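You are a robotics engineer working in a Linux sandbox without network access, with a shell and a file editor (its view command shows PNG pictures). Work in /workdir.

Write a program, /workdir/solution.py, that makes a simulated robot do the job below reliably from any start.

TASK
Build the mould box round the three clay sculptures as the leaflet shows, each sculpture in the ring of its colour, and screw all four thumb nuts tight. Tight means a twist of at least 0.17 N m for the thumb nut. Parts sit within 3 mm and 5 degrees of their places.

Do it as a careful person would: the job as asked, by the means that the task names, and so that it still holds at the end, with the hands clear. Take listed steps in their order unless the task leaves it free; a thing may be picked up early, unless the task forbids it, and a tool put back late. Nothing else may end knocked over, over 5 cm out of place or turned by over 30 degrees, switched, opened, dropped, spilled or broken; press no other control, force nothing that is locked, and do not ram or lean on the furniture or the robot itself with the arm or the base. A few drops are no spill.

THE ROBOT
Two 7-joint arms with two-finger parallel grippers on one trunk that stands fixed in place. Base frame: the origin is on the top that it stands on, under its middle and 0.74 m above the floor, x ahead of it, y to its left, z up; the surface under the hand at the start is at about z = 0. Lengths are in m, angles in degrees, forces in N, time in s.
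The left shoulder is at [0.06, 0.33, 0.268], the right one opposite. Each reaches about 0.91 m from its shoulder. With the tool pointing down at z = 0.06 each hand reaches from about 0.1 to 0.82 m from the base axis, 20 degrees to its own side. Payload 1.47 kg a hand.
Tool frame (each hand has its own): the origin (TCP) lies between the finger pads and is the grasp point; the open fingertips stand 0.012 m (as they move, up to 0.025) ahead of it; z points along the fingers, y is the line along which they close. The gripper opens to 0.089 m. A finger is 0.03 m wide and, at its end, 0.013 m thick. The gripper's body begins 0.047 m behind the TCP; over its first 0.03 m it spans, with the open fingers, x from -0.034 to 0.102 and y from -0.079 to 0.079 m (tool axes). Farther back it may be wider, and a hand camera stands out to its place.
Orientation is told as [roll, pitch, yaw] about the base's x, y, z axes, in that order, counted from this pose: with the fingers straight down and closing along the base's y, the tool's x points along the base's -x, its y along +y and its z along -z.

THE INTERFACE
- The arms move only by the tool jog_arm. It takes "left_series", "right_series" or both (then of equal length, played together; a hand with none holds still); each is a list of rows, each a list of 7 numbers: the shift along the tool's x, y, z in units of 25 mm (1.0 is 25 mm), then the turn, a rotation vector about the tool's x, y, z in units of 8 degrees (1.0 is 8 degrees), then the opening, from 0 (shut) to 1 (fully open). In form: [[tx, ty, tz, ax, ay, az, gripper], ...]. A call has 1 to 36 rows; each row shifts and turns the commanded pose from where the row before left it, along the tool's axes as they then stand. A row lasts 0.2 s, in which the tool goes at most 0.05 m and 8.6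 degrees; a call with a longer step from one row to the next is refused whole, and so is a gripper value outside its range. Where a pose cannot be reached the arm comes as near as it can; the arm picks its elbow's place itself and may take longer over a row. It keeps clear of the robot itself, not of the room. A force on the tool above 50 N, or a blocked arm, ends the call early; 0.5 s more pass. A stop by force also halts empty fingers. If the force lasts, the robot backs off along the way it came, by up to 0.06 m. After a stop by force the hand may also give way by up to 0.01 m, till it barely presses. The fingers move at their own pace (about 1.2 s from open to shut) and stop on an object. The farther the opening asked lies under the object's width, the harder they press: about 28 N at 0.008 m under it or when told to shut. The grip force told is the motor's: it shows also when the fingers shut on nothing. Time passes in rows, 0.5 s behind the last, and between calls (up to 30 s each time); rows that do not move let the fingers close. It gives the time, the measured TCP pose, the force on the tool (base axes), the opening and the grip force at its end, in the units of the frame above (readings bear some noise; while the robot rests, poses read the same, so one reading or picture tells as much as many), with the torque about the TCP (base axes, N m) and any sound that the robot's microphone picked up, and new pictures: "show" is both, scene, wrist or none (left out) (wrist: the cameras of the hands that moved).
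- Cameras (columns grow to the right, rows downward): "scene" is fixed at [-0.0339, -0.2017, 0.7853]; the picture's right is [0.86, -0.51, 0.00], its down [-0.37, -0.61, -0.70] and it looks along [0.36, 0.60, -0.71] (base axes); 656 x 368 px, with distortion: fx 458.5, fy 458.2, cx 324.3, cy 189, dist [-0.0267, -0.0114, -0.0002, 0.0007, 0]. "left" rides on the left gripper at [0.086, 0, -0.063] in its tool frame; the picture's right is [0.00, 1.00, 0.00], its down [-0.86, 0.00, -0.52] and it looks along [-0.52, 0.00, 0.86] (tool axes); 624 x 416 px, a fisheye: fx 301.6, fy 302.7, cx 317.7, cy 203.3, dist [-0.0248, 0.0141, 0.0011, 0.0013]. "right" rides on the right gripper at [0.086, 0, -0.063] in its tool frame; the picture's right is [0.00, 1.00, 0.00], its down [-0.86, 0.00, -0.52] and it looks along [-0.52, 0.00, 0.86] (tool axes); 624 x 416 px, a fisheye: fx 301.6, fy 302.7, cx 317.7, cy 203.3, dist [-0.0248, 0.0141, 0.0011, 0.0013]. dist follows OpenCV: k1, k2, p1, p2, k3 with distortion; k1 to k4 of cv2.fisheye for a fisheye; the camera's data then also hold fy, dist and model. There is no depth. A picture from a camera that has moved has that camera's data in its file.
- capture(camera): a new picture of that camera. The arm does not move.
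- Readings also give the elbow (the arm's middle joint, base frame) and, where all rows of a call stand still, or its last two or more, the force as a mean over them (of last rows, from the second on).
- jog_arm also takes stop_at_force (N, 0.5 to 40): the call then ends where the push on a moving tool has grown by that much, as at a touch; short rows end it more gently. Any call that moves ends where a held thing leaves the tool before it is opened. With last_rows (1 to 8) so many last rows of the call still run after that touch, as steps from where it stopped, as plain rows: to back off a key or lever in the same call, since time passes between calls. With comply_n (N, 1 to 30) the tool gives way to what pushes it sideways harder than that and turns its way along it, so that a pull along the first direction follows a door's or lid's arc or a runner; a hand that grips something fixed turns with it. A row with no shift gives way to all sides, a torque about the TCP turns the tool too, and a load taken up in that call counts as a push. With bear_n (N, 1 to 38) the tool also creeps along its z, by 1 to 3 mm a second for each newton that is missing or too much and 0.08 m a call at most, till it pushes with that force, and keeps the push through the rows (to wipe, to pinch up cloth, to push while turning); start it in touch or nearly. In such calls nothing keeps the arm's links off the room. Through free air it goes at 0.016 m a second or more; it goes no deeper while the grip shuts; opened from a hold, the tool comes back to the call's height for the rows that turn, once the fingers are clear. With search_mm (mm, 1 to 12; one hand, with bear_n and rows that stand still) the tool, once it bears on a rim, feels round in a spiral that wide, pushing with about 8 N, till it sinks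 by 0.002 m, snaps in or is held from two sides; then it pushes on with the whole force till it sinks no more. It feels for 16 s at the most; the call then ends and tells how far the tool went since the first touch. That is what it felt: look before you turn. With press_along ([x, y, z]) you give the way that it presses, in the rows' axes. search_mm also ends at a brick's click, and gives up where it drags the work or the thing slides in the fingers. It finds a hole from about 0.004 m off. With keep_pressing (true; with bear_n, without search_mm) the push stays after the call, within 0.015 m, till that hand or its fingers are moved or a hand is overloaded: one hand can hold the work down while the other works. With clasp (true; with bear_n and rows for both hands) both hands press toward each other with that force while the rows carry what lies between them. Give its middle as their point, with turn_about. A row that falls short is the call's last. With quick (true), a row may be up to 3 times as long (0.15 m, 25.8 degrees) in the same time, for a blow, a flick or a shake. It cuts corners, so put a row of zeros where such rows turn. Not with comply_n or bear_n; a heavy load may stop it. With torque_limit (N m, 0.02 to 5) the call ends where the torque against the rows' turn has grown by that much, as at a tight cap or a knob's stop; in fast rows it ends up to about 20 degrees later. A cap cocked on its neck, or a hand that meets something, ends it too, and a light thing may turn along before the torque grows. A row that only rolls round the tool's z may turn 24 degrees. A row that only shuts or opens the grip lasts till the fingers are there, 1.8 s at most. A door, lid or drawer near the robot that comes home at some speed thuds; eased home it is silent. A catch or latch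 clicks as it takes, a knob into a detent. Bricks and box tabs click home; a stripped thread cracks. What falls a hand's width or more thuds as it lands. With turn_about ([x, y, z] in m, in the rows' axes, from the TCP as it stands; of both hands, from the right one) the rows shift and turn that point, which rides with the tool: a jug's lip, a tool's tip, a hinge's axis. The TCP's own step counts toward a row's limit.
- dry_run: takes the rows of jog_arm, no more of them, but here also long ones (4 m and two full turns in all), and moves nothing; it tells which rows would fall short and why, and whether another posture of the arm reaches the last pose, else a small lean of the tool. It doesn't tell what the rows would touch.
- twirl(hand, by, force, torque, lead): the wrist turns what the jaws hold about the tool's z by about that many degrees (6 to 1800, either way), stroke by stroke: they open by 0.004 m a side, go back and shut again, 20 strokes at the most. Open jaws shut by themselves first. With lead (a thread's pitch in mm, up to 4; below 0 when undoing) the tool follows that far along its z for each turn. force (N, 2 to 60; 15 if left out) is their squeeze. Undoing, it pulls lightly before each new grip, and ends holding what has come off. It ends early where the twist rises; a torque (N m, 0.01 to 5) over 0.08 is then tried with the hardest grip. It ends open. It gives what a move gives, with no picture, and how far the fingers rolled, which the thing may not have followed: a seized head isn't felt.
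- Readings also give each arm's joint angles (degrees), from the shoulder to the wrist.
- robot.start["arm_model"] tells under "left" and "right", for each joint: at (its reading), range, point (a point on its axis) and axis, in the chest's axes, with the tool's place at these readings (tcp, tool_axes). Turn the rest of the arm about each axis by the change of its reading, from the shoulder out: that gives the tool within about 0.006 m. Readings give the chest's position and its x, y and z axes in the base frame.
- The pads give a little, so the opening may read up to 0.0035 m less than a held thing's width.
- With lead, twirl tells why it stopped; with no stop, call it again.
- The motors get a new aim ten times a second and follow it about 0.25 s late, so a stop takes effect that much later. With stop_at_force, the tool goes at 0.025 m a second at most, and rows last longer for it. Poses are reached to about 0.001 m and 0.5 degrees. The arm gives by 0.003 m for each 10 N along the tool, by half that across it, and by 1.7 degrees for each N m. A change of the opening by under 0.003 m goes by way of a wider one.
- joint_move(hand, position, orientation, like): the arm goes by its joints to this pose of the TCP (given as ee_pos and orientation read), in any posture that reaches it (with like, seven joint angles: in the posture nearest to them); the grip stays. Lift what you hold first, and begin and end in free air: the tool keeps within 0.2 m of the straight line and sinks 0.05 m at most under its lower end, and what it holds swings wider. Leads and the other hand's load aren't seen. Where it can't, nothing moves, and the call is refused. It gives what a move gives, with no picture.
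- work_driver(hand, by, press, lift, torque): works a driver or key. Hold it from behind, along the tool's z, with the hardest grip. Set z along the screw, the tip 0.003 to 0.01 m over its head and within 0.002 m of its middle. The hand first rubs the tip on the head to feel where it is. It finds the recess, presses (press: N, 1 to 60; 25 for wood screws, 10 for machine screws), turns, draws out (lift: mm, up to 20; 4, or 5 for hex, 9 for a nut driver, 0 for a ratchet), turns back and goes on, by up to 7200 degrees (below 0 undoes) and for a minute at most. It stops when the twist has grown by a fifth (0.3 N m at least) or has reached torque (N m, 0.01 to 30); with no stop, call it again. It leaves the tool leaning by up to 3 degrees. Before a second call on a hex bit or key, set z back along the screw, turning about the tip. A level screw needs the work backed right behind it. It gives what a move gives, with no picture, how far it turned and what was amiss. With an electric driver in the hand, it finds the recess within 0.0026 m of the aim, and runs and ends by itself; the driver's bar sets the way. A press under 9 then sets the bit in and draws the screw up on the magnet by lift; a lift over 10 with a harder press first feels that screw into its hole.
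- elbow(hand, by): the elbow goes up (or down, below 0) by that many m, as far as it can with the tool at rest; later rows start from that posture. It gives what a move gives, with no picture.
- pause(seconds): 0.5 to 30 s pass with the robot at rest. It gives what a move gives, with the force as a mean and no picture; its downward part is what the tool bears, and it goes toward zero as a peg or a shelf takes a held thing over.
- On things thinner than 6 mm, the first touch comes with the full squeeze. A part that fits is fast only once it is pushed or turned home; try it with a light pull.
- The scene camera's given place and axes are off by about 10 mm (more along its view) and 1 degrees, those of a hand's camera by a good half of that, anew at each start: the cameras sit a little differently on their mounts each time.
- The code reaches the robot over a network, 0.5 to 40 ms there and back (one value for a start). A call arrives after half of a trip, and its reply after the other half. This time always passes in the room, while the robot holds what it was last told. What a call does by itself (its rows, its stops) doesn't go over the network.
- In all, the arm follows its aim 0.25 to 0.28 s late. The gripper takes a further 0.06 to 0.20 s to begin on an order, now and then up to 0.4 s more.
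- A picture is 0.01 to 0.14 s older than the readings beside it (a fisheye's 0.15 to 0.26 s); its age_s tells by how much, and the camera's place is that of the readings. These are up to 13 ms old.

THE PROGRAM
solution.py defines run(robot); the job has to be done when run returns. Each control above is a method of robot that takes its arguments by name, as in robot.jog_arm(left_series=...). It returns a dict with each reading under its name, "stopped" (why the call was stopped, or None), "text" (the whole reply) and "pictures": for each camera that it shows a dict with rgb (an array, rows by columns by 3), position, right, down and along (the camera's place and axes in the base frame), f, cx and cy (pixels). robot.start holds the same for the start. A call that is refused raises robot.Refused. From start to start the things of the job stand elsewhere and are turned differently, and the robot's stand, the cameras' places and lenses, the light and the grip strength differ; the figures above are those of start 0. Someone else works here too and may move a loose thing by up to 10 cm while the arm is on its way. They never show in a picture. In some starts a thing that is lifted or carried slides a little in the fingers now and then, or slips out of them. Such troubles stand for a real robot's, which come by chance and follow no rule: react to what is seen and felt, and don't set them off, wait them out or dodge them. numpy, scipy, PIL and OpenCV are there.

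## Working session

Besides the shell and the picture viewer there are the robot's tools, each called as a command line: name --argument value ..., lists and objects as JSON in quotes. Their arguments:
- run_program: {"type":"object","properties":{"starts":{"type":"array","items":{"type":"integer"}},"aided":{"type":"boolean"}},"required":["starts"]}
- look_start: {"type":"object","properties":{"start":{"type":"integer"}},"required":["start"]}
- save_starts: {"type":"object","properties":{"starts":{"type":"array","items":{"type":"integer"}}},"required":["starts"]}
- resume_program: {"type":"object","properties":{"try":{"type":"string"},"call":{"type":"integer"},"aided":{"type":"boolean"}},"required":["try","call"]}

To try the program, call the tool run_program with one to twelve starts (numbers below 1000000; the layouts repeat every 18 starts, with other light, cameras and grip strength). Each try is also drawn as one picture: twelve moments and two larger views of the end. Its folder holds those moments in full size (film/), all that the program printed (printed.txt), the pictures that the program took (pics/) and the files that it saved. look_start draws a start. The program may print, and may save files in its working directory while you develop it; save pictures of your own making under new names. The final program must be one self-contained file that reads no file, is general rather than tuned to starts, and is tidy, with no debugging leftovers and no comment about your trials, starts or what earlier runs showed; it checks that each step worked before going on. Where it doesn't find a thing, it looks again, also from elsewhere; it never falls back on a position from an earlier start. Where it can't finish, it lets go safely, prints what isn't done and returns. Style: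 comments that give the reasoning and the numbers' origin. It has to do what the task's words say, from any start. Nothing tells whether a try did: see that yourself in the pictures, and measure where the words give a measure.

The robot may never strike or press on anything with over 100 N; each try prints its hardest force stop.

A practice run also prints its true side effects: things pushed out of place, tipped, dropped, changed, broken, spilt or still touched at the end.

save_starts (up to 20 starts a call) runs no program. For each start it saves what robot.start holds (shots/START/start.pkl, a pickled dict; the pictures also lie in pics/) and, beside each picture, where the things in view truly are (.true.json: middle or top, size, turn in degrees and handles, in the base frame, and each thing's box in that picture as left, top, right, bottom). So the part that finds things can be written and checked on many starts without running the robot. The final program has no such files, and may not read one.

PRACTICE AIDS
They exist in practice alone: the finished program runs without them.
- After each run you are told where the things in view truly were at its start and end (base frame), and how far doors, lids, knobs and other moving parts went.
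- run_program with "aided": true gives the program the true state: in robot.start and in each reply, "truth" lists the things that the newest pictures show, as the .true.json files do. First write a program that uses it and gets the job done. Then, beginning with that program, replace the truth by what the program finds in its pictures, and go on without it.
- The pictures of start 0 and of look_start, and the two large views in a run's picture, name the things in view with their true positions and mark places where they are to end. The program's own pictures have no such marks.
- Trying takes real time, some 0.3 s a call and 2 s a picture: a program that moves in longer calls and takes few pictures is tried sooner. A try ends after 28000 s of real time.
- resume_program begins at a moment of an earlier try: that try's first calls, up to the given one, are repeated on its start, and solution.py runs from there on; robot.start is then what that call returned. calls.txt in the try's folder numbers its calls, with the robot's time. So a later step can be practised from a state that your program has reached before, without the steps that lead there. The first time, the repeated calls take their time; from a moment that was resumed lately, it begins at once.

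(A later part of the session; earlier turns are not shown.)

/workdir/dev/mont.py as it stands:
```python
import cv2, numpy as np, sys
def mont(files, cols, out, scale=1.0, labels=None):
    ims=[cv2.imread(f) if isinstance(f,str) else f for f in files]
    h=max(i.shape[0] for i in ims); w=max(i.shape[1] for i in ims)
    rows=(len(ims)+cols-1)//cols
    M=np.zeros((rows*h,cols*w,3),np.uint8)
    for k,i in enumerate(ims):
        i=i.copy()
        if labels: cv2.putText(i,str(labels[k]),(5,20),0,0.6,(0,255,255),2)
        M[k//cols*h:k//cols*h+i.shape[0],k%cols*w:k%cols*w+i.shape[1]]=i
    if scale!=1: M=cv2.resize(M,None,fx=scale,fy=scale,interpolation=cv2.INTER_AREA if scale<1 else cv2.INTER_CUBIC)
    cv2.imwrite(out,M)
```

```bash
cd /workdir/dev; cat src/d_* src/e_*
```

```text
# ---------------------------------------------------------------- moving a hand

ROW_SHIFT, ROW_TURN = 45.0, 8.3      # just under what one row may do
MOST_ROWS = 36
# From the arm's model: the wrist joint lies this far behind the TCP and toward
# the arm. It can be 110 to 650 mm from the shoulder.
WRIST_BEHIND, WRIST_ASIDE = 247.0, 76.0
COLUMN_RADIUS = 72.0
COLUMN_BERTH = 215.0                 # column, camera and 35 mm to spare
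TOUCH = 7.0                          # N; a greater push would shove the loose base


class Setback(Exception):
    """A step did not work; the message says what was seen or felt."""


def hand_pose(place, yaw, lean=(0, 0, 0)):
    """Tool pose with the fingers down, then leant by a rotation vector."""
    return pose(place, axes=turn(lean) @ turn(yaw * Z) @ DOWN)


def yaw_and_lean(T):
    """The reverse of hand_pose."""
    axis = np.cross(-Z, T[:3, 2])
    lean = unit(axis) * angle_between(-Z, T[:3, 2])
    return yaw_of(turn(-lean) @ T[:3, :3] @ DOWN), lean


def raised(T, height, load=np.zeros((0, 3))):
    """The tool pose above or below T at which the lowest point of the hand and
    its load is at this height."""
    lowest = apply(T, np.vstack([HAND_POINTS, finger_points(0, 0), load]))[:, 2].min()
    return shifted(T, (height - lowest) * Z)


def level_with(T, other):
    return shifted(T, (other[2, 3] - T[2, 3]) * Z)


def straight(start, end, step=ROW_SHIFT):
    """Poses, one per row, on the straight way from start to end."""
    shift, spin = end[:3, 3] - start[:3, 3], turn_vector(end[:3, :3] @ start[:3, :3].T)
    n = int(np.ceil(max(norm(shift) / step, norm(spin) / ROW_TURN, 1)))
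    return [pose(start[:3, 3] + shift * i / n, axes=turn(spin * i / n) @ start[:3, :3])
            for i in range(1, n + 1)]


class Hand:
    """One arm. Rows are steps from the commanded pose, so `aim` keeps track of it."""

    def __init__(self, robot, side, readings):
        self.robot, self.side, self.readings = robot, side, readings
        chest = np.array(readings["chest position"])
        self.shoulder = 1000 * (chest + readings["arm_model"][side]["point"][0])
        self.aim, self.asked = self.pose, self.opening
        self.mount = np.eye(4)
        self.backdrop = lambda points: 0      # height of what stands behind the work

    def read(self, name):
        return np.array(self.readings[f"{self.side}_{name}"], float)

    @property
    def pose(self):
        axes = Rotation.from_euler("xyz", self.read("orientation"), degrees=True).as_matrix()
        return pose(1000 * self.read("ee_pos"), axes=axes @ DOWN)

    @property
    def opening(self):
        return 1000 * float(self.read("gripper_width"))

    @property
    def force(self):
        return self.read("mean force" if f"{self.side}_mean force" in self.readings else "ft_force")

    @property
    def twist(self):
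        return self.polar(self.aim)[3]

    def note(self, reply):
        """Keeps a reply's readings, which are those of both hands."""
        for side in ("left", "right"):
            self.readings.pop(f"{side}_mean force", None)
        self.readings.update(reply)
        return reply

    def rows(self, path, start):
        rows = []
        for T in path:
            step, start = inverse(start) @ T, T
            rows.append([*(step[:3, 3] / 25).tolist(), *(turn_vector(step[:3, :3]) / 8).tolist(),
                         float(np.clip(self.asked / FULL_OPENING, 0, 1))])
        return rows

    def follow(self, path, still=0, **options):
        """Runs through the poses, then rests for `still` rows. Returns why it
        was stopped, or None."""
        path = path + [path[-1]] * still
        for i in range(0, len(path), MOST_ROWS):
            part = path[i:i + MOST_ROWS]
            series = {f"{self.side}_series": self.rows(part, self.aim)}
            reply = self.note(self.robot.jog_arm(**series, **options))
            stopped = reply["stopped"] or ("out of reach" if "out of reach" in reply["text"] else None)
            self.aim = self.pose if stopped or "bear_n" in options else part[-1]
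            if stopped:
                return stopped
        return None

    def go(self, path, still=0):
        """A move through free air, which nothing should stop."""
        stopped = self.follow(path, still)
        if stopped:
            raise Setback(stopped)

    def feel(self, *poses, force=TOUCH, step=10, still=1):
        """Goes slowly through the poses and stops at a touch. Returns whether it touched."""
        path = [self.aim]
        for T in poses:
            path += straight(path[-1], T, step)
        stopped = self.follow(path[1:], still, stop_at_force=force)
        if stopped and "force on the tool changed" not in stopped:
            raise Setback(stopped)
        return bool(stopped)

    def can_follow(self, path):
        if len(path) > MOST_ROWS:
            path = [path[i] for i in np.linspace(0, len(path) - 1, MOST_ROWS).astype(int)]
        reply = self.robot.dry_run(**{f"{self.side}_series": self.rows(path, self.aim)})
        return "fall short" not in reply["text"]

    def polar(self, T):
        """Radius, azimuth, height and wrist turn about this arm's shoulder, and
        the lean. The wrist's stop is at turn 0, with the camera toward the
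        shoulder, so the turn is counted from -360 to 0."""
        x, y = T[:2, 3] - self.shoulder[:2]
        azimuth = np.degrees(np.arctan2(y, x))
        yaw, lean = yaw_and_lean(T)
        return np.array([np.hypot(x, y), azimuth, T[2, 3], (yaw - azimuth) % 360 - 360,
                         *(turn(-azimuth * Z) @ lean)])

    def upright(self, place, twist):
        return hand_pose(place, self.polar(hand_pose(place, 0))[1] + twist)

    def from_polar(self, p):
        swing = turn(p[1] * Z)
        return hand_pose(self.shoulder * (1, 1, 0) + swing @ (p[0], 0, p[2]), p[1] + p[3], swing @ p[4:])

    def arc(self, start, end, coarse=1):
        """Poses that swing round the shoulder, never cross the wrist's stop,
        and bow out from the arm's own column."""
        a, b = self.polar(start), self.polar(end)
        change = b - a
        bow = min(max(COLUMN_BERTH - min(a[0], b[0]), 0), abs(change[1]) + abs(change[3]))
        shares = np.linspace(0, 1, 41)
        fine = a + shares[:, None] * change
        fine[:, 0] += np.clip(COLUMN_BERTH - fine[:, 0], 0, bow * np.minimum(1, 5 * np.minimum(shares, 1 - shares)))
        poses = [self.from_polar(p) for p in fine]
        rows = np.cumsum([0] + [max(norm(Q[:3, 3] - P[:3, 3]) / ROW_SHIFT, 1e-6,
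                                    norm(turn_vector(Q[:3, :3] @ P[:3, :3].T)) / ROW_TURN)
                                for P, Q in zip(poses, poses[1:])])
        marks = np.linspace(0, rows[-1], int(np.ceil(rows[-1] / coarse)) + 1)[1:]
        return [self.from_polar(np.array([np.interp(m, rows, column) for column in fine.T])) for m in marks]

    def way(self, start, end, floor, load=np.zeros((0, 3)), coarse=1):
        """Straight up till hand and load clear the height `floor`, round the
        shoulder, and straight down to `end`."""
        points = np.vstack([HAND_POINTS, finger_points(0, 0), load])
        top = -np.inf
        for T in [start] + self.arc(start, end, 2):
            placed = apply(T, points)
            top = max(top, T[2, 3] + np.max(np.maximum(floor, self.backdrop(placed)) - placed[:, 2]))
        first, last = (shifted(T, max(top - T[2, 3], 0) * Z) for T in (start, end))
        rise, sink = (straight(P, Q, ROW_SHIFT * coarse) if abs(P[2, 3] - Q[2, 3]) > 1 else []
                      for P, Q in ((start, first), (last, end)))
        return rise + self.arc(first, last, coarse) + sink

    def strain(self, tools):
        """How awkward each of an array of tool poses is; infinite if hopeless."""
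        place, z = tools[..., :3, 3], tools[..., :3, 2]
        inward = unit((self.shoulder - place) * (1, 1, 0))
        wrist = place - WRIST_BEHIND * z + WRIST_ASIDE * unit(inward - z * np.sum(inward * z, -1)[..., None])
        span = norm(wrist - self.shoulder)
        lean = np.degrees(np.arccos(np.clip(-z[..., 2], -1, 1)))
        roll = np.degrees(np.arcsin(np.abs(tools[..., 2, 1]).clip(0, 1)))
        sideways = np.cross(Z, inward)
        twist = np.abs(np.degrees(np.arctan2(np.sum(tools[..., :3, 1] * inward, -1),
                                             np.sum(tools[..., :3, 1] * sideways, -1))))
        cost = (lean / 6 + roll / 3 + twist / 90 + np.maximum(twist - 125, 0) / 8
                + np.maximum(160 - span, 0) / 6 + np.maximum(span - 590, 0) / 8)
        return np.where((lean < 92) & (roll < 30) & (twist < 165) & (span > 112) & (span < 640), cost, np.inf)

    def line_up(self, T, point=(0, 0, 0), within=0.45):
        """Comes down to just over T. Joint friction leaves the tool up to 1 mm off
        its aim, differently for each way it moves, so the miss of a point in the
        tool frame is trimmed away while going down. Returns False at a touch."""
        for height in (9, 6, 3, 0):
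            goal = shifted(T, height * Z)
            if self.feel(level_with(goal, max(goal, self.aim, key=lambda P: P[2, 3])), goal):
                return False
            miss = apply(goal, point) - apply(self.pose, point)
            self.aim = shifted(goal, -miss)
            if norm(miss[:2]) < within:
                break
        return True

    def aside(self, T):
        """A pose 70 mm beside T, for a second picture, toward the middle of the reach."""
        sides = [shifted(T, by * unit(T[:3, 1] * (1, 1, 0))) for by in (-70, 70)]
        return min(sides, key=lambda P: abs(self.polar(P)[0] - 330))

    def rolling(self, twist, step):
        """Poses that turn the upright tool to this twist, `step` degrees a row at most."""
        angle = self.twist - twist
        n = int(abs(angle) / step) + 1
        return [self.aim @ pose(yaw=angle * i / n) for i in range(1, n + 1)]

    def set_grip(self, opening):
        self.asked = opening
        return self.follow([self.aim])

    def look(self):
        picture = self.robot.capture(camera=self.side)["pictures"][self.side]
        return View(picture, self.mount, self.pose, self.opening)


# ---------------------------------------------------------------- planning a grasp

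class Room:
    """How high things stand on the table, as a map seen from above. The hand
    comes and goes vertically, so being above the map is being clear."""

    CELL, ORIGIN, SHAPE = 2.0, np.array([-250.0, -650]), (520, 860)
    MARGINS = (2, 6, 12, 22)
    FINGER_COSTS = (np.inf, 4, 1, 0, 0)      # by the number of margins kept
    BODY_COSTS = (np.inf, np.inf, 7, 2.5, 0)
    CLUTTER = 80.0                           # things that are not ours may stand this high

    def __init__(self, points, backdrop):
        grid = self.ORIGIN + self.CELL * np.moveaxis(np.indices(self.SHAPE), 0, -1)
        heights = np.float32(backdrop(grid))
        np.maximum.at(heights, self.cells(points), points[:, 2])
        self.heights, self.grown = heights, []
        for margin in self.MARGINS:
            size = 2 * int(margin / self.CELL) + 1
            disc = cv2.getStructuringElement(cv2.MORPH_ELLIPSE, (size, size))
            self.grown.append(cv2.dilate(heights, disc) + margin / 4)
        self.known = {}

    def cells(self, points):
        index = np.round((points[:, :2] - self.ORIGIN) / self.CELL).astype(int)
        return tuple(np.clip(index, 0, np.array(self.SHAPE) - 1).T)

    def height(self, points):
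        return self.heights[self.cells(points)]

    def margins_kept(self, points):
        cells = self.cells(points)
        return sum(bool((points[:, 2] >= heights[cells]).all()) for heights in self.grown)

    def tightness(self, tool, grasp):
        """The cost of having the hand at this pose; infinite if it would touch."""
        key = (np.round(tool, 2) + 0.0).tobytes(), grasp.width, grasp.opening
            fingers = apply(tool, finger_points(grasp.opening, grasp.width))
            body = apply(tool, HAND_POINTS) - 6 * Z
            self.known[key] = (self.FINGER_COSTS[self.margins_kept(fingers)]
                               + self.BODY_COSTS[self.margins_kept(body)]
                               + max(self.CLUTTER - body[:, 2].min(), 0) / 12)


def fouls(kind, grasp):
    """Whether the part itself would be in the way of the gripper's body."""
    points = apply(inverse(grasp.tool), kind.surface[::3])
    return any(((points > np.array(low) - 5) & (points < np.array(high) + 5)).all(1).any()
               for low, high in HAND_BODY + [HAND_CAMERA])


def transfers(hand, room, kind, start, targets):
    """Yields (cost, grasp, index of the target) for taking a part from `start`
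    to one of the `targets` in one grasp, the easiest first."""
    tools = np.array([grasp.tool for grasp in kind.grasps])
    picks = start @ tools
    usable = np.flatnonzero(np.isfinite(hand.strain(picks)))
    grasps, picks = [kind.grasps[i] for i in usable], picks[usable]
    places = np.array(targets)[:, None] @ tools[usable]
    turning = 1 - np.sum(places[..., :3, 0] * picks[..., :3, 0], -1)
    costs = hand.strain(picks) + hand.strain(places) + turning / 3 + [grasp.cost for grasp in grasps]
    # Clearance is the dear part, so it is only worked out as far as needed.
    waiting = []
    for t, g in zip(*np.unravel_index(np.argsort(costs, axis=None), costs.shape)):
        while waiting and waiting[0][0] <= costs[t, g]:
            cost, best_g, best_t = heapq.heappop(waiting)
            yield cost, grasps[best_g], best_t
        if np.isinf(costs[t, g]):
            return
        cost = costs[t, g] + room.tightness(picks[g], grasps[g])
        if np.isfinite(cost):
            cost += room.tightness(places[t, g], grasps[g])
        if np.isfinite(cost) and not fouls(kind, grasps[g]):
            heapq.heappush(waiting, (cost, g, t))
```

```bash
cd /workdir/dev; cat src/f_*; cat spy.py; cat ev.sh; cat vt.py
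```

```text
# ---------------------------------------------------------------- what is where

GOOD_SUPPORT = 0.45        # right fits agree at 0.55 or more, wrong ones at under 0.4

# A place for a part, on a carrier or on the table. It first meets a peg, rod,
# groove or hole `lead` above it.
Seat = collections.namedtuple("Seat", "carrier offset lead")


def place_of(item):
    """Pose in the base frame of a Thing or a Seat."""
    return item.offset if item.carrier is None else place_of(item.carrier) @ item.offset


class Thing:
    """A part or a stand. It moves with its carrier, if it has one; its offset
    is None while its place is not known."""

    def __init__(self, kind, carrier=None, offset=None):
        self.kind, self.carrier, self.offset = kind, carrier, offset
        self.last_seen = None

    @property
    def known(self):
        return self.offset is not None and (self.carrier is None or self.carrier.known)

    def put(self, T, carrier=None):
        self.carrier = carrier
        self.offset = T if carrier is None else inverse(place_of(carrier)) @ T
        self.last_seen = apply(T, self.kind.middle)

    def lose(self):
        if self.known:
            self.last_seen = apply(place_of(self), self.kind.middle)
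        self.carrier = self.offset = None


class Scene:
    """All things of the kit, and what the pictures have shown of them."""

    def __init__(self, columns):
        self.base, self.tray, self.rack, self.trestle = (Thing(kind) for kind in (BASE, TRAY, RACK, TRESTLE))
        stands = [self.tray, self.rack, self.trestle]
        self.things = [self.base, *stands, Thing(ACORN), Thing(PUMPKIN), Thing(COTTAGE)]
        self.things += [Thing(kind, stand, offset) for stand in stands for kind, offset in stand.kind.holds]
        self.fixed = np.vstack([lathe_surface([(COLUMN_RADIUS, 340)], 1.5) + (*at[:2], 0) for at in columns])
        self.leaflet = None
        self.views = []

    def of_kind(self, kind):
        return [thing for thing in self.things if thing.kind is kind]

    def group(self, thing):
        return alone(thing.kind) + [(t.kind, t.offset) for t in self.things if t.carrier is thing]

    def others(self, *these):
        """(kind, pose) of what is known, without these things and their riders."""
        return [(t.kind, place_of(t)) for t in self.things if t.known and t not in these and t.carrier not in these]

    def room(self, *without):
        things = [apply(T, kind.surface) for kind, T in self.others(*without)]
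        return Room(np.vstack([self.fixed, *things]), self.backdrop)

    def floor(self):
        """A height at which everything on the table is cleared with room to spare."""
        return max([ROD_TOP] + [apply(T, kind.surface[::5])[:, 2].max() for kind, T in self.others()]) + 16

    def backdrop(self, points):
        """The leaflet's height at these points. It is too pale to be found, but
        leans back by 30 degrees from 45 mm or more behind the tray's posts, and
        reaches along to the base."""
        if self.leaflet is None:
            return np.zeros(points.shape[:-1])
        back, along = np.moveaxis(points[..., :2] - self.leaflet, -1, 0)
        return np.clip(back, 0, 170) * np.tan(np.radians(60)) * (along > -150) * (along < 350)

    def refit(self, views, thing, hiders=()):
        """Sharpens the pose of a thing that is about where it was, together with
        what rides on it. Returns whether it is there, or None if it is out of sight."""
        found = fit(views, self.group(thing), place_of(thing), self.others(thing) + list(hiders),
                    (3, 3, 0, 0, 0, 1.5), (10, 5, 3, 2))
        if found.points < 20:
            return None
        if found.support >= GOOD_SUPPORT:
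            thing.put(found.pose, thing.carrier)
        return bool(found.support >= GOOD_SUPPORT)

    def find(self, views, thing):
        """Searches the whole table for an upright thing with its riders."""
        group, others = self.group(thing), self.others(thing)
        if any(kind.colour for kind, _ in group):
            turns = FRAME.alike if thing.kind in (BASE, TRESTLE) else [np.eye(4)]
            found = best_of(fit(views, group, T @ A, others) for T in Table(views).search(group) for A in turns)
            if found.support >= GOOD_SUPPORT and found.points >= 40:
                thing.put(found.pose)
                return True
        return False

    def survey(self, views):
        """Brings all that stands on the table up to date. A part that has left
        its place may lie anyhow, and is hunted for when its turn comes."""
        self.views = views
        for thing in self.things:
            if thing.carrier is None and (not thing.known or self.refit(views, thing) is False):
                if thing.kind.grasps and thing.last_seen is not None:
                    thing.lose()
                else:
                    self.find(views, thing)
        if self.tray.known and self.leaflet is None:
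            posts = apply(place_of(self.tray), [offset[:3, 3] for kind, offset in TRAY.holds if kind is POST])
            self.leaflet = np.array([posts[:, 0].max() + 45, posts[:, 1].mean()])

    def hunt(self, views, part):
        """Looks for a part that may lie anyhow, first near where it last was."""
        kind, known, room = part.kind, self.others(part), self.room(part)
        near = place_of(self.base)[:3, 3] if part.last_seen is None else part.last_seen

        def doubt(T):
            """A part lies on something, and hardly far off, where things are like it."""
            points = apply(T, kind.surface[::3])
            gap = np.min(points[:, 2] - room.height(points))
            return min(abs(gap), 6) / 50 + max(norm(T[:3, 3] - near) - 200, 0) / 1000

        fits = []
        for middle in sorted(Table(views).lumps(kind, known), key=lambda p: norm(p - near))[:4]:
            fits += fits_anyhow(views, kind, middle, np.median(room.height(middle + circle(6, 0))), known)
            if best_of(fits, doubt).support > 0.7:
                break
        found = best_of(fits, doubt)
        if found.support - doubt(found.pose) < GOOD_SUPPORT - 0.1:
            return False
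        T = min((found.pose @ A for A in kind.same), key=lambda P: round(tilt_of(P) / 30))
        if kind.period == 0 and tilt_of(T) < 15:
            # The tilt of a round thing shows badly; a small one is most likely none.
            flat = pose((*T[:2, 3], np.median(room.height(T[:3, 3] + circle(9, 0)))))
            upright = fit(views, alone(kind), flat, known)
            T = upright.pose if upright.support > found.support - 0.1 else T
        part.put(T)
        return True

    def free_spots(self, part, room):
        """Bare places on the table with space round them, nearest to the part first."""
        bare = np.uint8(Table(self.views).layer("bare", 0) > 0.6)
        spots, near = Table.SPOTS.reshape(-1, 3), apply(place_of(part), part.kind.middle)
        bare &= (room.height(spots) == 0).reshape(bare.shape)
        space = cv2.distanceTransform(np.pad(bare, 1), cv2.DIST_L2, 3)[1:-1, 1:-1].ravel() * Table.CELL
        wide = np.flatnonzero(space > part.kind.size / 2 + 12)
        chosen = []
        for spot in spots[wide[np.argsort(norm(spots[wide] - near) - 3 * np.minimum(space[wide], 70))]]:
            if len(chosen) < 10 and all(norm(spot - other) > 50 for other in chosen):
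                chosen.append(spot)
        return chosen

    def rests(self, part, room):
        """Places to put a part down and grip it anew: lists of seats, from
        those where it stands upright to those where it only gets nearer to that."""
        kind = part.kind
        if isinstance(kind, WallKind):
            taken = [t.offset[1, 3] for t in self.things if t.carrier is self.rack and t is not part]
            slots = [(held, T) for held, T in RACK.holds if all(abs(T[1, 3] - y) > 10 for y in taken)]
            on_end = pose((-40, 0, kind.surface[:, 0].max()), axes=turn(90 * Y))
            return [[Seat(self.rack, T @ A, SLOT) for held, T in slots if held in (kind, LONG_WALL) for A in kind.same],
                    [Seat(self.rack, T @ on_end @ A, SLOT) for _, T in slots for A in kind.same
                     if part.carrier is not self.rack]]
        # Funnel, pin and nut stand badly on the table, but well where they came from.
        taken = [t.offset[:3, 3] for t in self.things if t.carrier is self.tray and t is not part]
        rests = [[Seat(self.tray, T @ A, STEM) for held, T in TRAY.holds
                  if held is kind and kind.period == 0 and all(norm(T[:3, 3] - at) > 10 for at in taken)
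                  for A in kind.same]]
        spots = self.free_spots(part, room)
        for tilt in (0, 30, 60, 90, 100, 110) if kind.period == 0 else (0,):
            if tilt < tilt_of(place_of(part)) - 30 or (tilt == 0 and kind not in (FUNNEL, PIN)):
                T = pose(axes=turn(tilt * X))
                T = shifted(T, -apply(T, kind.middle) * (1, 1, 0) - apply(T, kind.surface)[:, 2].min() * Z)
                rests.append([Seat(None, pose(spot, yaw) @ T @ A, 0) for spot in spots for yaw in range(0, 360, 30)
                              for A in (kind.same if kind is POST else [np.eye(4)])])
        return rests


import pickle as _pk, time as _time, traceback as _tb
np.set_printoptions(suppress=True, precision=2, linewidth=220, legacy='1.25')
_log = open('log.txt', 'w'); _looks = open('looks.pkl', 'wb')
def log(*a): print(*a, file=_log, flush=True)
NAMES={'mould box base':BASE,'clay cottage':COTTAGE,'clay pumpkin':PUMPKIN,'clay acorn':ACORN,'corner post':POST,'short wall':SHORT_WALL,'long wall':LONG_WALL,'clamp frame':FRAME,'pouring funnel':FUNNEL,'depth pin':PIN,'thumb nut':NUT}
class Spy:
    def __init__(s, robot): s.r = robot; s.start = robot.start; s.Refused = robot.Refused; s.n = 0; s.truth = None; s.clock = 0
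    def __getattr__(s, name):
        f = getattr(s.r, name)
        def call(**k):
            r = f(**k); s.n += 1
            if name == 'capture': s.truth = r.get('truth'); s.pic = r['pictures'][k['camera']]; log(f'  #{s.n} capture')
            elif name == 'dry_run':
                if 'every row' not in r['text']: log(f'  #{s.n} dry', r['text'][:230].replace('\n', ' | '))
            else:
                side = k.get('hand') or ('right' if 'right_series' in k else 'left'); s.clock = r['clock']
                o = ' '.join((f'{a[0].upper()}{len(b)}' if a.endswith('series') else f'{a[:6]}={b}') for a, b in k.items() if a != 'press_along')
                g = lambda key: np.array(r[side + '_' + key])
                log(f'  #{s.n} {r["clock"]:.0f}s {name[:5]} {o} p{(g("ee_pos")*1000).round(1)} o{g("orientation")} F{np.array(r.get(side+"_mean force", g("ft_force"))).round(1)} T{g("wrist_torque")[2]} w{g("gripper_width")*1000:.1f}',
                    ('STOP ' + r['stopped'].split('; the comm')[0].replace('the force on the tool changed by as much as was asked','force').replace('stopped in ','').replace('(left hand)','')) if r['stopped'] else '',
                    {a: b for a, b in r.items() if a not in ('stopped', 'text', 'clock', 'pictures', 'truth', 'chest position', 'chest axes', 'stops so far') and a.split('_', 1)[-1] not in ('ee_pos', 'orientation', 'ft_force', 'wrist_torque', 'gripper_width', 'gripper_force', 'joint angles', 'elbow', 'mean force') and 'joints allow' not in a and not a.startswith('stopped in')} or '')
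            return r
        return call
SPY = None; JOB = None
def desc(kind, T):
    P = apply(T, kind.surface); mid = apply(T, (kind.surface.min(0) + kind.surface.max(0)) / 2)
    s = f'{kind.name} {mid.round(1)} yaw {yaw_of(T):.1f} tilt {tilt_of(T):.1f}'
    ts = [t for t in SPY.truth or [] if NAMES.get(t['name']) is kind]
    if ts:
        t = min(ts, key=lambda t: norm(np.array(t['centre']) * 1000 - mid)); e = mid - np.array(t['centre']) * 1000
        s += f' | err {e.round(1)} yaw {t["yaw"]} tilt {t["tilt"]}' if kind is not NUT or norm(e) < 20 else ''
    return s
def wrapm(cls, name, after=None, before=None):
    f = getattr(cls, name)
    def g(self, *a, **k):
        if before: before(self, *a, **k)
        r = f(self, *a, **k)
        if after: after(r, self, *a, **k)
        return r
    setattr(cls, name, g)
_fit = fit; LAST = []
def fit(*a, **k):
    r = _fit(*a, **k); LAST.append(r); del LAST[:-40]; return r
def _looked(v, hand):
    v.n = SPY.n
    _pk.dump(dict(n=SPY.n, tool=v.tool, opening=v.opening, mount=hand.mount, truth=SPY.truth, things=[(t.kind.name, place_of(t) if t.known else None, t.carrier.kind.name if t.carrier else None) for t in JOB.scene.things]), _looks); _looks.flush()
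wrapm(Hand, 'look', _looked)
sup = lambda f: f'{f.support:.2f}/{f.points}'
wrapm(Scene, 'refit', lambda r, s, views, t, *a, **k: log('refit', r, sup(LAST[-1]), desc(t.kind, LAST[-1].pose)))
wrapm(Scene, 'find', lambda r, s, views, t: log('find', r, [sup(f) for f in LAST[-4:]], desc(t.kind, place_of(t)) if r else t.kind.name))
wrapm(Scene, 'hunt', lambda r, s, views, t: log('HUNT', r, [sup(f) for f in LAST[-4:]], desc(t.kind, place_of(t)) if r else [(x['centre'], x['tilt']) for x in SPY.truth or [] if NAMES.get(x['name']) is t.kind]))
wrapm(Job, 'confirm', lambda r, j, views, p, seat, *a, **k: log('confirm', r, sup(LAST[-1]), 'off', (apply(LAST[-1].pose, p.kind.middle) - apply(place_of(seat), p.kind.middle)).round(1), desc(p.kind, place_of(seat))))
def _held(r, j, p, held, seat, *a):
    d = r @ inverse(held); log('held', [sup(f) for f in LAST[-33:-32] + LAST[-4:]], 'moved', (r[:3, 3] - held[:3, 3]).round(1), turn_vector(d[:3, :3]).round(1), desc(p.kind, j.hand.pose @ r))
wrapm(Job, 'carry', _held)
wrapm(Job, 'choose', lambda r, j, p, seats: log(f'PLAN {p.kind.name} cost {r.cost:.1f}', 'goal' if any(r.seat is s for s in seats) else f'REST tilt {tilt_of(place_of(r.seat)):.0f}', j.hand.polar(place_of(p) @ r.grasp.tool).round(), j.hand.polar(place_of(r.seat) @ r.grasp.tool).round()))
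wrapm(Job, 'insert', lambda r, j, p, held, seat, **k: log('INSERTED', p.kind.name, r, (apply(j.hand.pose @ held, p.kind.middle) - apply(place_of(seat), p.kind.middle)).round(1)))
wrapm(Job, 'prepare', lambda r, j: log('mount', j.hand.mount[:3, 3], turn_vector(j.hand.mount[:3, :3])))
wrapm(Hand, 'feel', lambda r, h, *a, **k: r or log('     miss', (h.pose[:3, 3] - a[-1][:3, 3]).round(1), turn_vector(h.pose[:3, :3] @ a[-1][:3, :3].T).round(1)))
wrapm(Job, 'stroke_ends', lambda r, j: log('stroke ends', r))
wrapm(Job, 'fit_part', lambda r, j, p, seats: log(f'DONE {p.kind.name} {SPY.clock:.0f}s cpu {_time.process_time():.0f}'))
wrapm(Setback, '__init__', lambda r, e, *a: log('SETBACK', *a))
wrapm(Job, '__init__', lambda r, j, robot: globals().update(JOB=j))
_run = run
def run(robot):
    global SPY
    SPY = Spy(robot)
    try: _run(SPY)
    except Exception: log(_tb.format_exc()); print(_tb.format_exc()[-400:])
#!/bin/bash
# ev.sh run [from] [to] : key events with line numbers
grep -nE "^(SETBACK|confirm|DONE|HUNT|PLAN|INSERTED|stroke|held|find|refit False)" /workdir/runs/$1/log.txt | sed -E "s/\['//; s/'\]//; s/', '/ /g; s/ +/ /g; s/\[ /[/g" | cut -c1-${W:-170} | awk -F: -v a=${2:-0} -v b=${3:-99999} '$1>=a && $1<=b'
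import pickle,json,glob,time
for f in sorted(glob.glob('/workdir/dev/src/*.py')): exec(compile(open(f).read(),f,'exec'))
from mont import mont
np.set_printoptions(suppress=True,precision=2,linewidth=200)
def mk(cal): return pose(cal[:3],axes=turn(cal[3:6]))
def V(f,mount=np.eye(4)):
    d=pickle.load(open(f,'rb')); v=View(d['pic'],mount,pose(d['p']*1000,axes=d['R']),d['w']*1000); v.truth=d.get('truth'); return v
def draw(v,items,scale=2,crop=None):
    im=cv2.resize(np.clip(255*(v.rgb[...,::-1]/255)**0.75,0,255).astype(np.uint8),None,fx=scale,fy=scale,interpolation=cv2.INTER_CUBIC)
    for group,T,*bl in items:
        hid=bl[0] if bl else []
        for kind,off in group:
            W=T@off
            for cue,pts,out in kind.features(apply(inverse(W),v.eye),3*v.pixel_size(W[:3,3])):
                P=apply(W,pts); c=v.clear(P,list(hid)+[(k,T@o) for k,o in group if o is not off])
                if not c.any(): continue
                seen,across,found=v.measure(cue,P[c],out[c]@W[:3,:3].T,2.5); uv=v.project(P[c]); r=abs(((uv-seen)*across).sum(1))
                for p,f,rr in zip(uv,found,r):
                    cv2.circle(im,tuple(((p+.5)*scale-.5).round().astype(int)),1,(0,255,0) if f and rr<1.2 else (0,200,255) if f else (0,0,255),-1)
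    if crop is not None:
        c=((v.project(np.array(crop[0],float))+.5)*scale).astype(int); h=crop[1]*scale; im=np.pad(im,((h,h),(h,h),(0,0)))[max(c[1],0):max(c[1],0)+2*h,max(c[0],0):max(c[0],0)+2*h]
    return np.ascontiguousarray(im[::-1,::-1])
NAMES={'mould box base':BASE,'clay cottage':COTTAGE,'clay pumpkin':PUMPKIN,'clay acorn':ACORN,'corner post':POST,'short wall':SHORT_WALL,'long wall':LONG_WALL,'clamp frame':FRAME,'pouring funnel':FUNNEL,'depth pin':PIN,'thumb nut':NUT}
KINDS={k.name:k for k in list(NAMES.values())+[TRAY,RACK,TRESTLE]}
def looks(run):
    d='/workdir/runs/'+run+'/'; f=open(d+'looks.pkl','rb'); L={}
    while True:
        try: x=pickle.load(f); L[x['n']]=x
        except EOFError: break
    return L
_L={}
import os
MOUNTS=pickle.load(open('/workdir/dev/mounts.pkl','rb')) if os.path.exists('/workdir/dev/mounts.pkl') else {}
def LV(run,n,mount=None):
    if run not in _L: _L[run]=looks(run)
    L=_L[run]; x=L[n]; d='/workdir/runs/'+run+'/'
    f=sorted(glob.glob(d+'pics/*_left.png'),key=lambda f:int(f.split('/')[-1].split('_')[0]))[1:][sorted(L).index(n)]
    p=json.load(open(f[:-3]+'json')); p['rgb']=cv2.imread(f)[...,::-1]
    v=View(p,MOUNTS.get(run,L[max(L)]['mount']) if mount is None else mount,x['tool'],x['opening']); v.truth=x['truth']; v.n=n
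    v.things=[(KINDS[a],T) for a,T,c in x['things'] if T is not None]
    return v
def true(v,kind,near=None):
    ts=[t for t in v.truth if NAMES.get(t['name']) is kind]
    if not ts: return None
    t=ts[0] if near is None else min(ts,key=lambda t:norm(np.array(t['centre'])*1000-near))
    return pose(np.r_[t['centre'][:2],t['foot_top_z'][0]]*1000,t['yaw'])
```

```bash
cd /workdir/dev; cat src/g_*
```

```text
# ---------------------------------------------------------------- the job

SEATED = 2.0               # mm that a part may seem to be above its seat
SLIDE = 20.0               # mm that a part may slide down in the fingers unseen
TIGHT = 0.25               # N m; 0.17 is asked, and the reading is good to 0.03
NUT_WIDTH, NUT_OPENING = 24.5, 36.0
MOST_GOES = 12             # at one part

Plan = collections.namedtuple("Plan", "cost grasp seat")


class Job:
    """The left arm does the work, as the kit lies on its side of the table."""

    def __init__(self, robot):
        self.robot, readings = robot, dict(robot.start)
        self.hand, self.idle = Hand(robot, "left", readings), Hand(robot, "right", readings)
        self.scene = Scene([self.hand.shoulder, self.idle.shoulder, (0, 0)])
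        self.hand.backdrop = self.scene.backdrop

    # ------------------------------------------------------------ looking

    def look_at(self, point, height, twist):
        """A picture from `height` above the table with the point well clear
        of the fingers, or None if the arm cannot get there."""
        hand, floor = self.hand, self.scene.floor()
        T = hand.upright((point[0], point[1], height + CAMERA_PLACE[2]), twist)
        T = shifted(T, (0.3 * height - CAMERA_PLACE[0]) * T[:3, 0])
        if not hand.can_follow(hand.way(hand.aim, T, floor, coarse=4)):
            return None
        hand.asked = FULL_OPENING
        hand.go(hand.way(hand.aim, T, floor), still=4)
        return hand.look()

    def overview(self, attempt):
        """Pictures of the whole working area from high up, each attempt with
        the hand turned another way."""
        hand, twist = self.hand, (-180, -100, -260)[attempt % 3]
        azimuths = (55, 5, -45) if hand.polar(hand.aim)[1] > 5 else (-45, 5, 55)
        views = [self.look_at(hand.shoulder + turn(a * Z) @ (380, 0, 0), 340, twist) for a in azimuths]
        return [view for view in views if view]

    def look_round(self, point):
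        """Close pictures of a point from four sides."""
        twists = (-60, -140, -220, -300) if self.hand.twist > -180 else (-300, -220, -140, -60)
        views = [self.look_at(point, self.scene.floor() + 90, twist) for twist in twists]
        return [view for view in views if view]

    def prepare(self):
        """Gets the idle arm out of the way, calibrates the camera and finds the kit."""
        idle, views = self.idle, []
        idle.follow(idle.way(idle.aim, idle.from_polar(np.array([330, -45, 350, -90, 0, 0, 0])), 200))
        for attempt in range(3):
            views += self.overview(attempt)
            # Uncalibrated pictures disagree by some pixels, so one is fitted at a time.
            found = best_of(fit([view], alone(BASE), T @ A, (), (10, 10, 10, 1, 1, 5), (12, 8, 4, 2))
                            for T in Table(views).search(alone(BASE), 3) for A in BASE.alike for view in views)
            if found.support < 0.6:
                continue
            views += self.look_round(found.pose[:3, 3])
            self.hand.mount, found = calibrate(views, pose(found.pose[:3, 3] * (1, 1, 0), yaw_of(found.pose)))
            if found.support >= 0.6:
                self.scene.base.put(found.pose)
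                self.scene.survey(views)
                return
        raise Setback("the base was not found")

    def look_again(self, part, seats, attempt):
        """After a setback: sees what has moved, and where the part is. Returns
        its seat if it is there after all."""
        scene = self.scene
        views = self.overview(attempt)
        scene.survey(views)
        if part.known or scene.hunt(views, part) or part.last_seen is not None:
            views += self.look_round(apply(place_of(part), part.kind.middle) if part.known else part.last_seen)
            scene.survey(views)
        if part.known and part.carrier in (scene.tray, scene.rack, scene.trestle) and scene.refit(views, part):
            return None
        part.lose()
        for seat in seats[::len(part.kind.same)]:
            if self.confirm(views, part, seat):
                return seat
        if not scene.hunt(views, part):
            raise Setback(f"the {part.kind.name} was not found")
        return None

    def look_twice(self, poses, load=np.zeros((0, 3))):
        """Pictures from poses side by side, which together show depth."""
        hand, floor, views = self.hand, self.scene.floor(), []
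        for T in poses:
            way = hand.way(hand.aim, T, floor + SLIDE * bool(len(load)), load)
            if hand.can_follow(way):
                hand.go(way, still=3)
                views.append(hand.look())
        if not views:
            raise Setback("the arm cannot get to where it would look")
        return views

    def check_carrier(self, views, seat, hiders):
        if seat.carrier and self.scene.refit(views, seat.carrier, hiders) is False and seat.carrier.kind.colour:
            raise Setback(f"the {seat.carrier.kind.name} is not where it was")

    def confirm(self, views, part, seat, within=2.5):
        """Whether the pictures show the part in its seat, or None if they show too little."""
        kind, home = part.kind, place_of(seat)
        found = fit(views, alone(kind), home, self.scene.others(part), [within] * 6, (8, 5, 3, 2))
        if found.points < 20:
            return None
        off = apply(found.pose, kind.middle) - apply(home, kind.middle)
        sunk = np.clip(off[2], -THREAD, 0) if kind is NUT else 0
        if found.support < 0.35 or norm(off - sunk * Z) > within:
            return False
        part.put(shifted(home, off * (1, 1, 0) + sunk * Z), seat.carrier)
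        return True

    def inspect(self, part, seat, within):
        """Looks whether the part that was just let go sits in the seat."""
        views = self.look_twice([self.hand.aim, self.hand.aside(self.hand.aim)])
        part.lose()
        self.check_carrier(views, seat, [(part.kind, place_of(seat))])
        if not self.confirm(views, part, seat, within):
            raise Setback(f"the {part.kind.name} is not seen to sit as it should")

    # ------------------------------------------------------------ planning

    def plan(self, part, seats, room, worst=np.inf, helps=lambda seat: True):
        """The easiest grasp that takes the part to one of the seats and that
        the arm can follow all the way, or None."""
        hand, start, floor = self.hand, place_of(part), self.scene.floor()
        targets, refused, judged = [place_of(seat) for seat in seats], [], {}
        for cost, grasp, i in transfers(hand, room, part.kind, start, targets) if seats else ():
            if cost > worst or len(refused) > 14 or len(judged) > 60:
                break
            pick, place = start @ grasp.tool, targets[i] @ grasp.tool
            if any(np.abs(T[:3, :3] - bad[:3, :3]).max() < 0.2 and norm(T[:3, 3] - bad[:3, 3]) < 20
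                   for T in (pick, place) for bad in refused):
                continue
            if i not in judged:
                judged[i] = helps(seats[i])
            if not judged[i]:
                continue
            load = apply(inverse(grasp.tool), part.kind.surface[::7])
            there, on = hand.way(hand.aim, pick, floor, coarse=4), hand.way(pick, place, floor, load, coarse=4)
            if hand.can_follow(there + on):
                return Plan(cost, grasp, seats[i])
            refused.append(place if hand.can_follow(there) else pick)
        return None

    def effort(self, kind, start, seats, room):
        """The cost of the easiest transfer, without asking the arm."""
        return next(transfers(self.hand, room, kind, start, [place_of(seat) for seat in seats]), [np.inf])[0]

    def choose(self, part, seats):
        """A plan straight to a seat if there is a fair one, else to a rest."""
        kind, room, fair = part.kind, self.scene.room(part), 24

        def helps(rest):
            T = place_of(rest)
            if 20 < tilt_of(T) < 160:
                return True
            elsewhere = norm(apply(T, kind.middle) - apply(place_of(part), kind.middle)) > 10
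            return elsewhere and self.effort(kind, T, seats, room) < fair

        plan = self.plan(part, seats, room, fair)
        for rests in [] if plan else self.scene.rests(part, room):
            plan = plan or self.plan(part, rests, room, helps=helps)
        plan = plan or self.plan(part, seats, room)
        if not plan:
            raise Setback(f"no way was found to grip the {kind.name}")
        return plan

    # ------------------------------------------------------------ handling

    def hover(self, part, grasp):
        """Brings the open hand over the part and looks whether it is still there."""
        hand, scene = self.hand, self.scene
        # No loose thing stands higher than 90, wherever it may have been put.
        height = max(95, apply(place_of(part), part.kind.surface)[:, 2].max() + 10)
        hand.asked = grasp.opening
        hand.go(hand.way(hand.aim, raised(place_of(part) @ grasp.tool, height), scene.floor()), still=4)
        if scene.refit([hand.look()], part) is False:
            raise Setback(f"the {part.kind.name} is not where it was")

    def pick(self, part, grasp):
        """Grips the part below the hand. Returns its pose in the tool frame."""
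        hand, pick = self.hand, place_of(part) @ grasp.tool
        if hand.line_up(pick, within=0.9):
            hand.feel(pick, step=3)
        if hand.pose[2, 3] - pick[2, 3] > 2:
            raise Setback(f"the fingers touched something above the {part.kind.name}")
        hand.set_grip(0)
        if abs(hand.opening - grasp.width) > 3.5:
            raise Setback(f"the grip on the {part.kind.name} is {hand.opening:.0f} mm wide")
        # The pads centre and square the part; within their plane it stays as it was.
        off = inverse(hand.pose) @ pick
        return pose(off[:3, 3] * (1, 0, 1), axes=turn(turn_vector(off[:3, :3]) * Y)) @ inverse(grasp.tool)

    def carry(self, part, held, seat):
        """Takes the part over the seat and looks how it has slid in the fingers
        and where exactly the seat is. Returns the part's pose in the tool frame."""
        hand, kind = self.hand, part.kind
        load = apply(held, kind.surface[::7])
        over = raised(place_of(seat) @ inverse(held), self.scene.floor() + SLIDE, load)
        views = self.look_twice([hand.aside(over), over], load)
        if hand.opening < 2:
            raise Setback("the held thing left the tool")
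        self.check_carrier(views, seat, [(kind, view.tool @ held) for view in views])
        found = fit_held(views[-1], kind, hand.pose @ held, self.scene.others(part))
        return inverse(hand.pose) @ found.pose if found.support > 0.35 else held

    def insert(self, part, held, seat, search):
        """Lowers the held part into its seat. Returns whether it went home."""
        hand, middle = self.hand, part.kind.middle

        def gap():
            return apply(hand.pose @ held, middle)[2] - apply(place_of(seat), middle)[2]

        def push(force):
            """Each stop relieves the side force, so pushing again may gain more."""
            before = np.inf
            while SEATED < gap() < before - 2:
                before = gap()
                hand.feel(shifted(hand.aim, -(before + 2) * Z), force=force, still=2)
            return gap() <= SEATED

        above = shifted(place_of(seat) @ inverse(held), (seat.lead + 3) * Z)
        if hand.line_up(above, held[:3, 3]):
            # A hard knock on the rim would swing the part in the fingers, so this goes slowly.
            hand.feel(shifted(above, -8 * Z), force=4, step=1.2)
        if gap() < seat.lead - 3 and push(TOUCH):
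            return True
        if search and SEATED < gap() < seat.lead + 4:
            hand.follow([hand.aim], still=2, bear_n=6, search_mm=4, press_along=(-hand.aim[2, :3]).tolist())
            if gap() < seat.lead - 3 and push(TOUCH):
                return True
        # Most of the way in, only the part's height in the fingers may be in doubt.
        if gap() < max(seat.lead / 3, 4):
            push(2 * TOUCH)
            return True
        return False

    def deliver(self, part, held, seat):
        """Carries the held part to a seat and puts it in, trying afresh if need be."""
        hand, depth = self.hand, STEM
        for attempt in range(4):
            if hand.feel(shifted(hand.aim, depth * Z), force=2 * TOUCH, still=0):
                raise Setback(f"the {part.kind.name} is stuck")
            held = self.carry(part, held, seat)
            # Feeling about swings a round part in the fingers, so sight is tried first.
            if self.insert(part, held, seat, search=part.kind.period or attempt > 1):
                part.put(place_of(seat), seat.carrier)
                return
            depth = max(place_of(seat)[2, 3] + seat.lead - (hand.pose @ held)[2, 3], 0) + 5
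        raise Setback(f"the {part.kind.name} does not go into its place")

    def withdraw(self, opening):
        """Lets go and rises clear of everything."""
        hand = self.hand
        hand.set_grip(opening)
        off = straight(hand.aim, shifted(hand.aim, 20 * Z), 10)
        clear = max(raised(hand.aim, self.scene.floor()), off[-1], key=lambda T: T[2, 3])
        hand.follow(off + straight(off[-1], clear))

    def put_back(self, part, held, origin, grasp):
        """Returns a part that is still held to where it came from."""
        hand = self.hand
        if abs(hand.opening - grasp.width) < 3.5:
            try:
                self.deliver(part, held, origin)
            except Setback:
                hand.follow(straight(hand.aim, shifted(hand.aim, -hand.aim[2, 3] * Z), 10), stop_at_force=3)
        part.last_seen = hand.pose[:3, 3]

    def transfer(self, part, seats):
        """Takes the part to a seat or, failing that, to a rest. Returns which."""
        for _ in range(3):
            plan, planned = self.choose(part, seats), place_of(part)
            self.hover(part, plan.grasp)
            if norm(place_of(part)[:3, 3] - planned[:3, 3]) < 5:
                break
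        origin, held = Seat(part.carrier, part.offset, STEM if part.carrier else 0), None
        try:
            held = self.pick(part, plan.grasp)
            part.lose()
            self.deliver(part, held, plan.seat)
        except Setback:
            if held is not None:
                self.put_back(part, held, origin, plan.grasp)
            raise
        finally:
            self.withdraw(plan.grasp.opening)
        self.inspect(part, plan.seat, 2.5 if any(plan.seat is seat for seat in seats) else 4)
        return plan.seat

    # ------------------------------------------------------------ screwing

    def stroke_ends(self):
        """The twists between which the upright hand can roll where it is."""
        hand = self.hand
        return [next((twist for twist in np.linspace(most, hand.twist, 11)
                      if hand.can_follow(hand.rolling(twist, 20))), hand.twist) for most in (-30, -330)]

    def run_down(self):
        """Turns the nut between the fingers clockwise, in long strokes, till it bears."""
        hand, turned = self.hand, 0
        first, last = self.stroke_ends()
        needed = 360 * THREAD / PITCH
        while first - last > 45 and turned < needed + 900:
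            if hand.twist - last < 45:
                hand.set_grip(NUT_OPENING)
                hand.go(hand.rolling(first, 23.9))
            hand.set_grip(0)
            if abs(hand.opening - NUT_WIDTH) > 3.5:
                raise Setback("the thumb nut is not between the fingers")
            # A light push starts the thread. Fast strokes stop late, so the last turn is slower.
            options = {"bear_n": 3} if turned < 200 else {}
            turned += hand.twist - last
            if hand.follow(hand.rolling(last, 23.9 if turned < needed - 360 else 10), torque_limit=0.12, **options):
                return

    def tighten(self, nut, seat):
        hand = self.hand
        # The fingers keep their height, and still cover the nut when it is down.
        grip = place_of(seat)[:3, 3] + fingertip(NUT_WIDTH) * Z
        twist = next((t for t in (-180, -150, -210, -120, -240, -90, -270) if hand.can_follow(
            hand.way(hand.aim, hand.upright(grip, t), self.scene.floor(), coarse=4))), None)
        if twist is None:
            raise Setback("the thumb nut is out of reach of the upright hand")
        grip, hand.asked = hand.upright(grip, twist), NUT_OPENING + 4
        try:
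            hand.go(hand.way(hand.aim, shifted(grip, 20 * Z), self.scene.floor()))
            if not hand.line_up(grip) or hand.feel(grip):
                raise Setback("the fingers touched something above the thumb nut")
            self.run_down()
            for _ in range(4):
                reply = hand.note(self.robot.twirl(hand=hand.side, by=1080, force=20, torque=TIGHT, lead=PITCH))
                hand.aim, stopped = hand.pose, reply["stopped"] or ""
                if stopped:
                    break
        finally:
            self.withdraw(NUT_OPENING + 4)
        if "twist" not in stopped and "too hard" not in stopped:
            raise Setback(f"the thumb nut did not get tight ({stopped})")
        self.inspect(nut, seat._replace(offset=shifted(seat.offset, -THREAD * Z)), 2)

    # ------------------------------------------------------------ the leaflet's steps

    def fit_part(self, part, seats):
        """Gets the part into one of the seats, whatever happens on the way."""
        unsure = not part.known
        for attempt in range(MOST_GOES):
            try:
                seat = self.look_again(part, seats, attempt - 1) if unsure else None
                seat, unsure = seat or self.transfer(part, seats), False
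                if any(seat is goal for goal in seats):
                    if part.kind is NUT:
                        self.tighten(part, seat)
                    return seat
            except Setback as setback:
                print(f"{part.kind.name}: {setback}")
                unsure = True
        raise Setback(f"the {part.kind.name} could not be fitted")

    def fill(self, kind, carrier, places, lead):
        """Puts a part of this kind in each of the places, the easiest first."""
        waiting = self.scene.of_kind(kind)
        seats = [Seat(carrier, T @ A, lead) for T in places for A in kind.same]
        while waiting:
            part = min(waiting, key=lambda p: self.effort(kind, place_of(p), seats, self.scene.room(p)) if p.known else np.inf)
            taken = apply(self.fit_part(part, seats).offset, kind.middle)
            waiting.remove(part)
            seats = [seat for seat in seats if norm(apply(seat.offset, kind.middle) - taken) > 10]

    def steps(self):
        """The leaflet's steps as (kind, what it goes on, places there, lead)."""
        base, frame = self.scene.base, self.scene.of_kind(FRAME)[0]
        sculptures = ((ACORN, "brown"), (PUMPKIN, "orange"), (COTTAGE, "red"))
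        return [*((kind, base, [pose((*RINGS[ring][0], PLATE_TOP))], PEG_HEIGHT) for kind, ring in sculptures),
                (POST, base, [pose((*rod, PLATE_TOP), yaw) for rod, yaw in RODS.items()], ROD_TOP - PLATE_TOP),
                (SHORT_WALL, base, [pose((x, 0, PLATE_TOP), 90) for x in (-78, 78)], POST_TOP - PLATE_TOP),
                (LONG_WALL, base, [pose((0, y, PLATE_TOP)) for y in (-52, 52)], POST_TOP - PLATE_TOP),
                (FRAME, base, [pose((0, 0, POST_TOP))], ROD_TOP - POST_TOP),
                (NUT, base, [pose((*rod, FRAME_TOP + THREAD)) for rod in RODS], ROD_TOP - FRAME_TOP - THREAD),
                (FUNNEL, frame, [pose((*FUNNEL_HOLE, 8 - STEM))], STEM),
                (PIN, frame, [pose((*PIN_HOLE, 8 - STEM))], STEM)]


def run(robot):
    job = Job(robot)
    steps = job.steps()
    try:
        job.prepare()
        while steps:
            job.fill(*steps[0])
            del steps[0]
        print("The mould box is built.")
    except (Setback, robot.Refused) as trouble:
        print(f"Stopped, as {trouble}. Not done: {', '.join(step[0].name for step in steps)}.")
```

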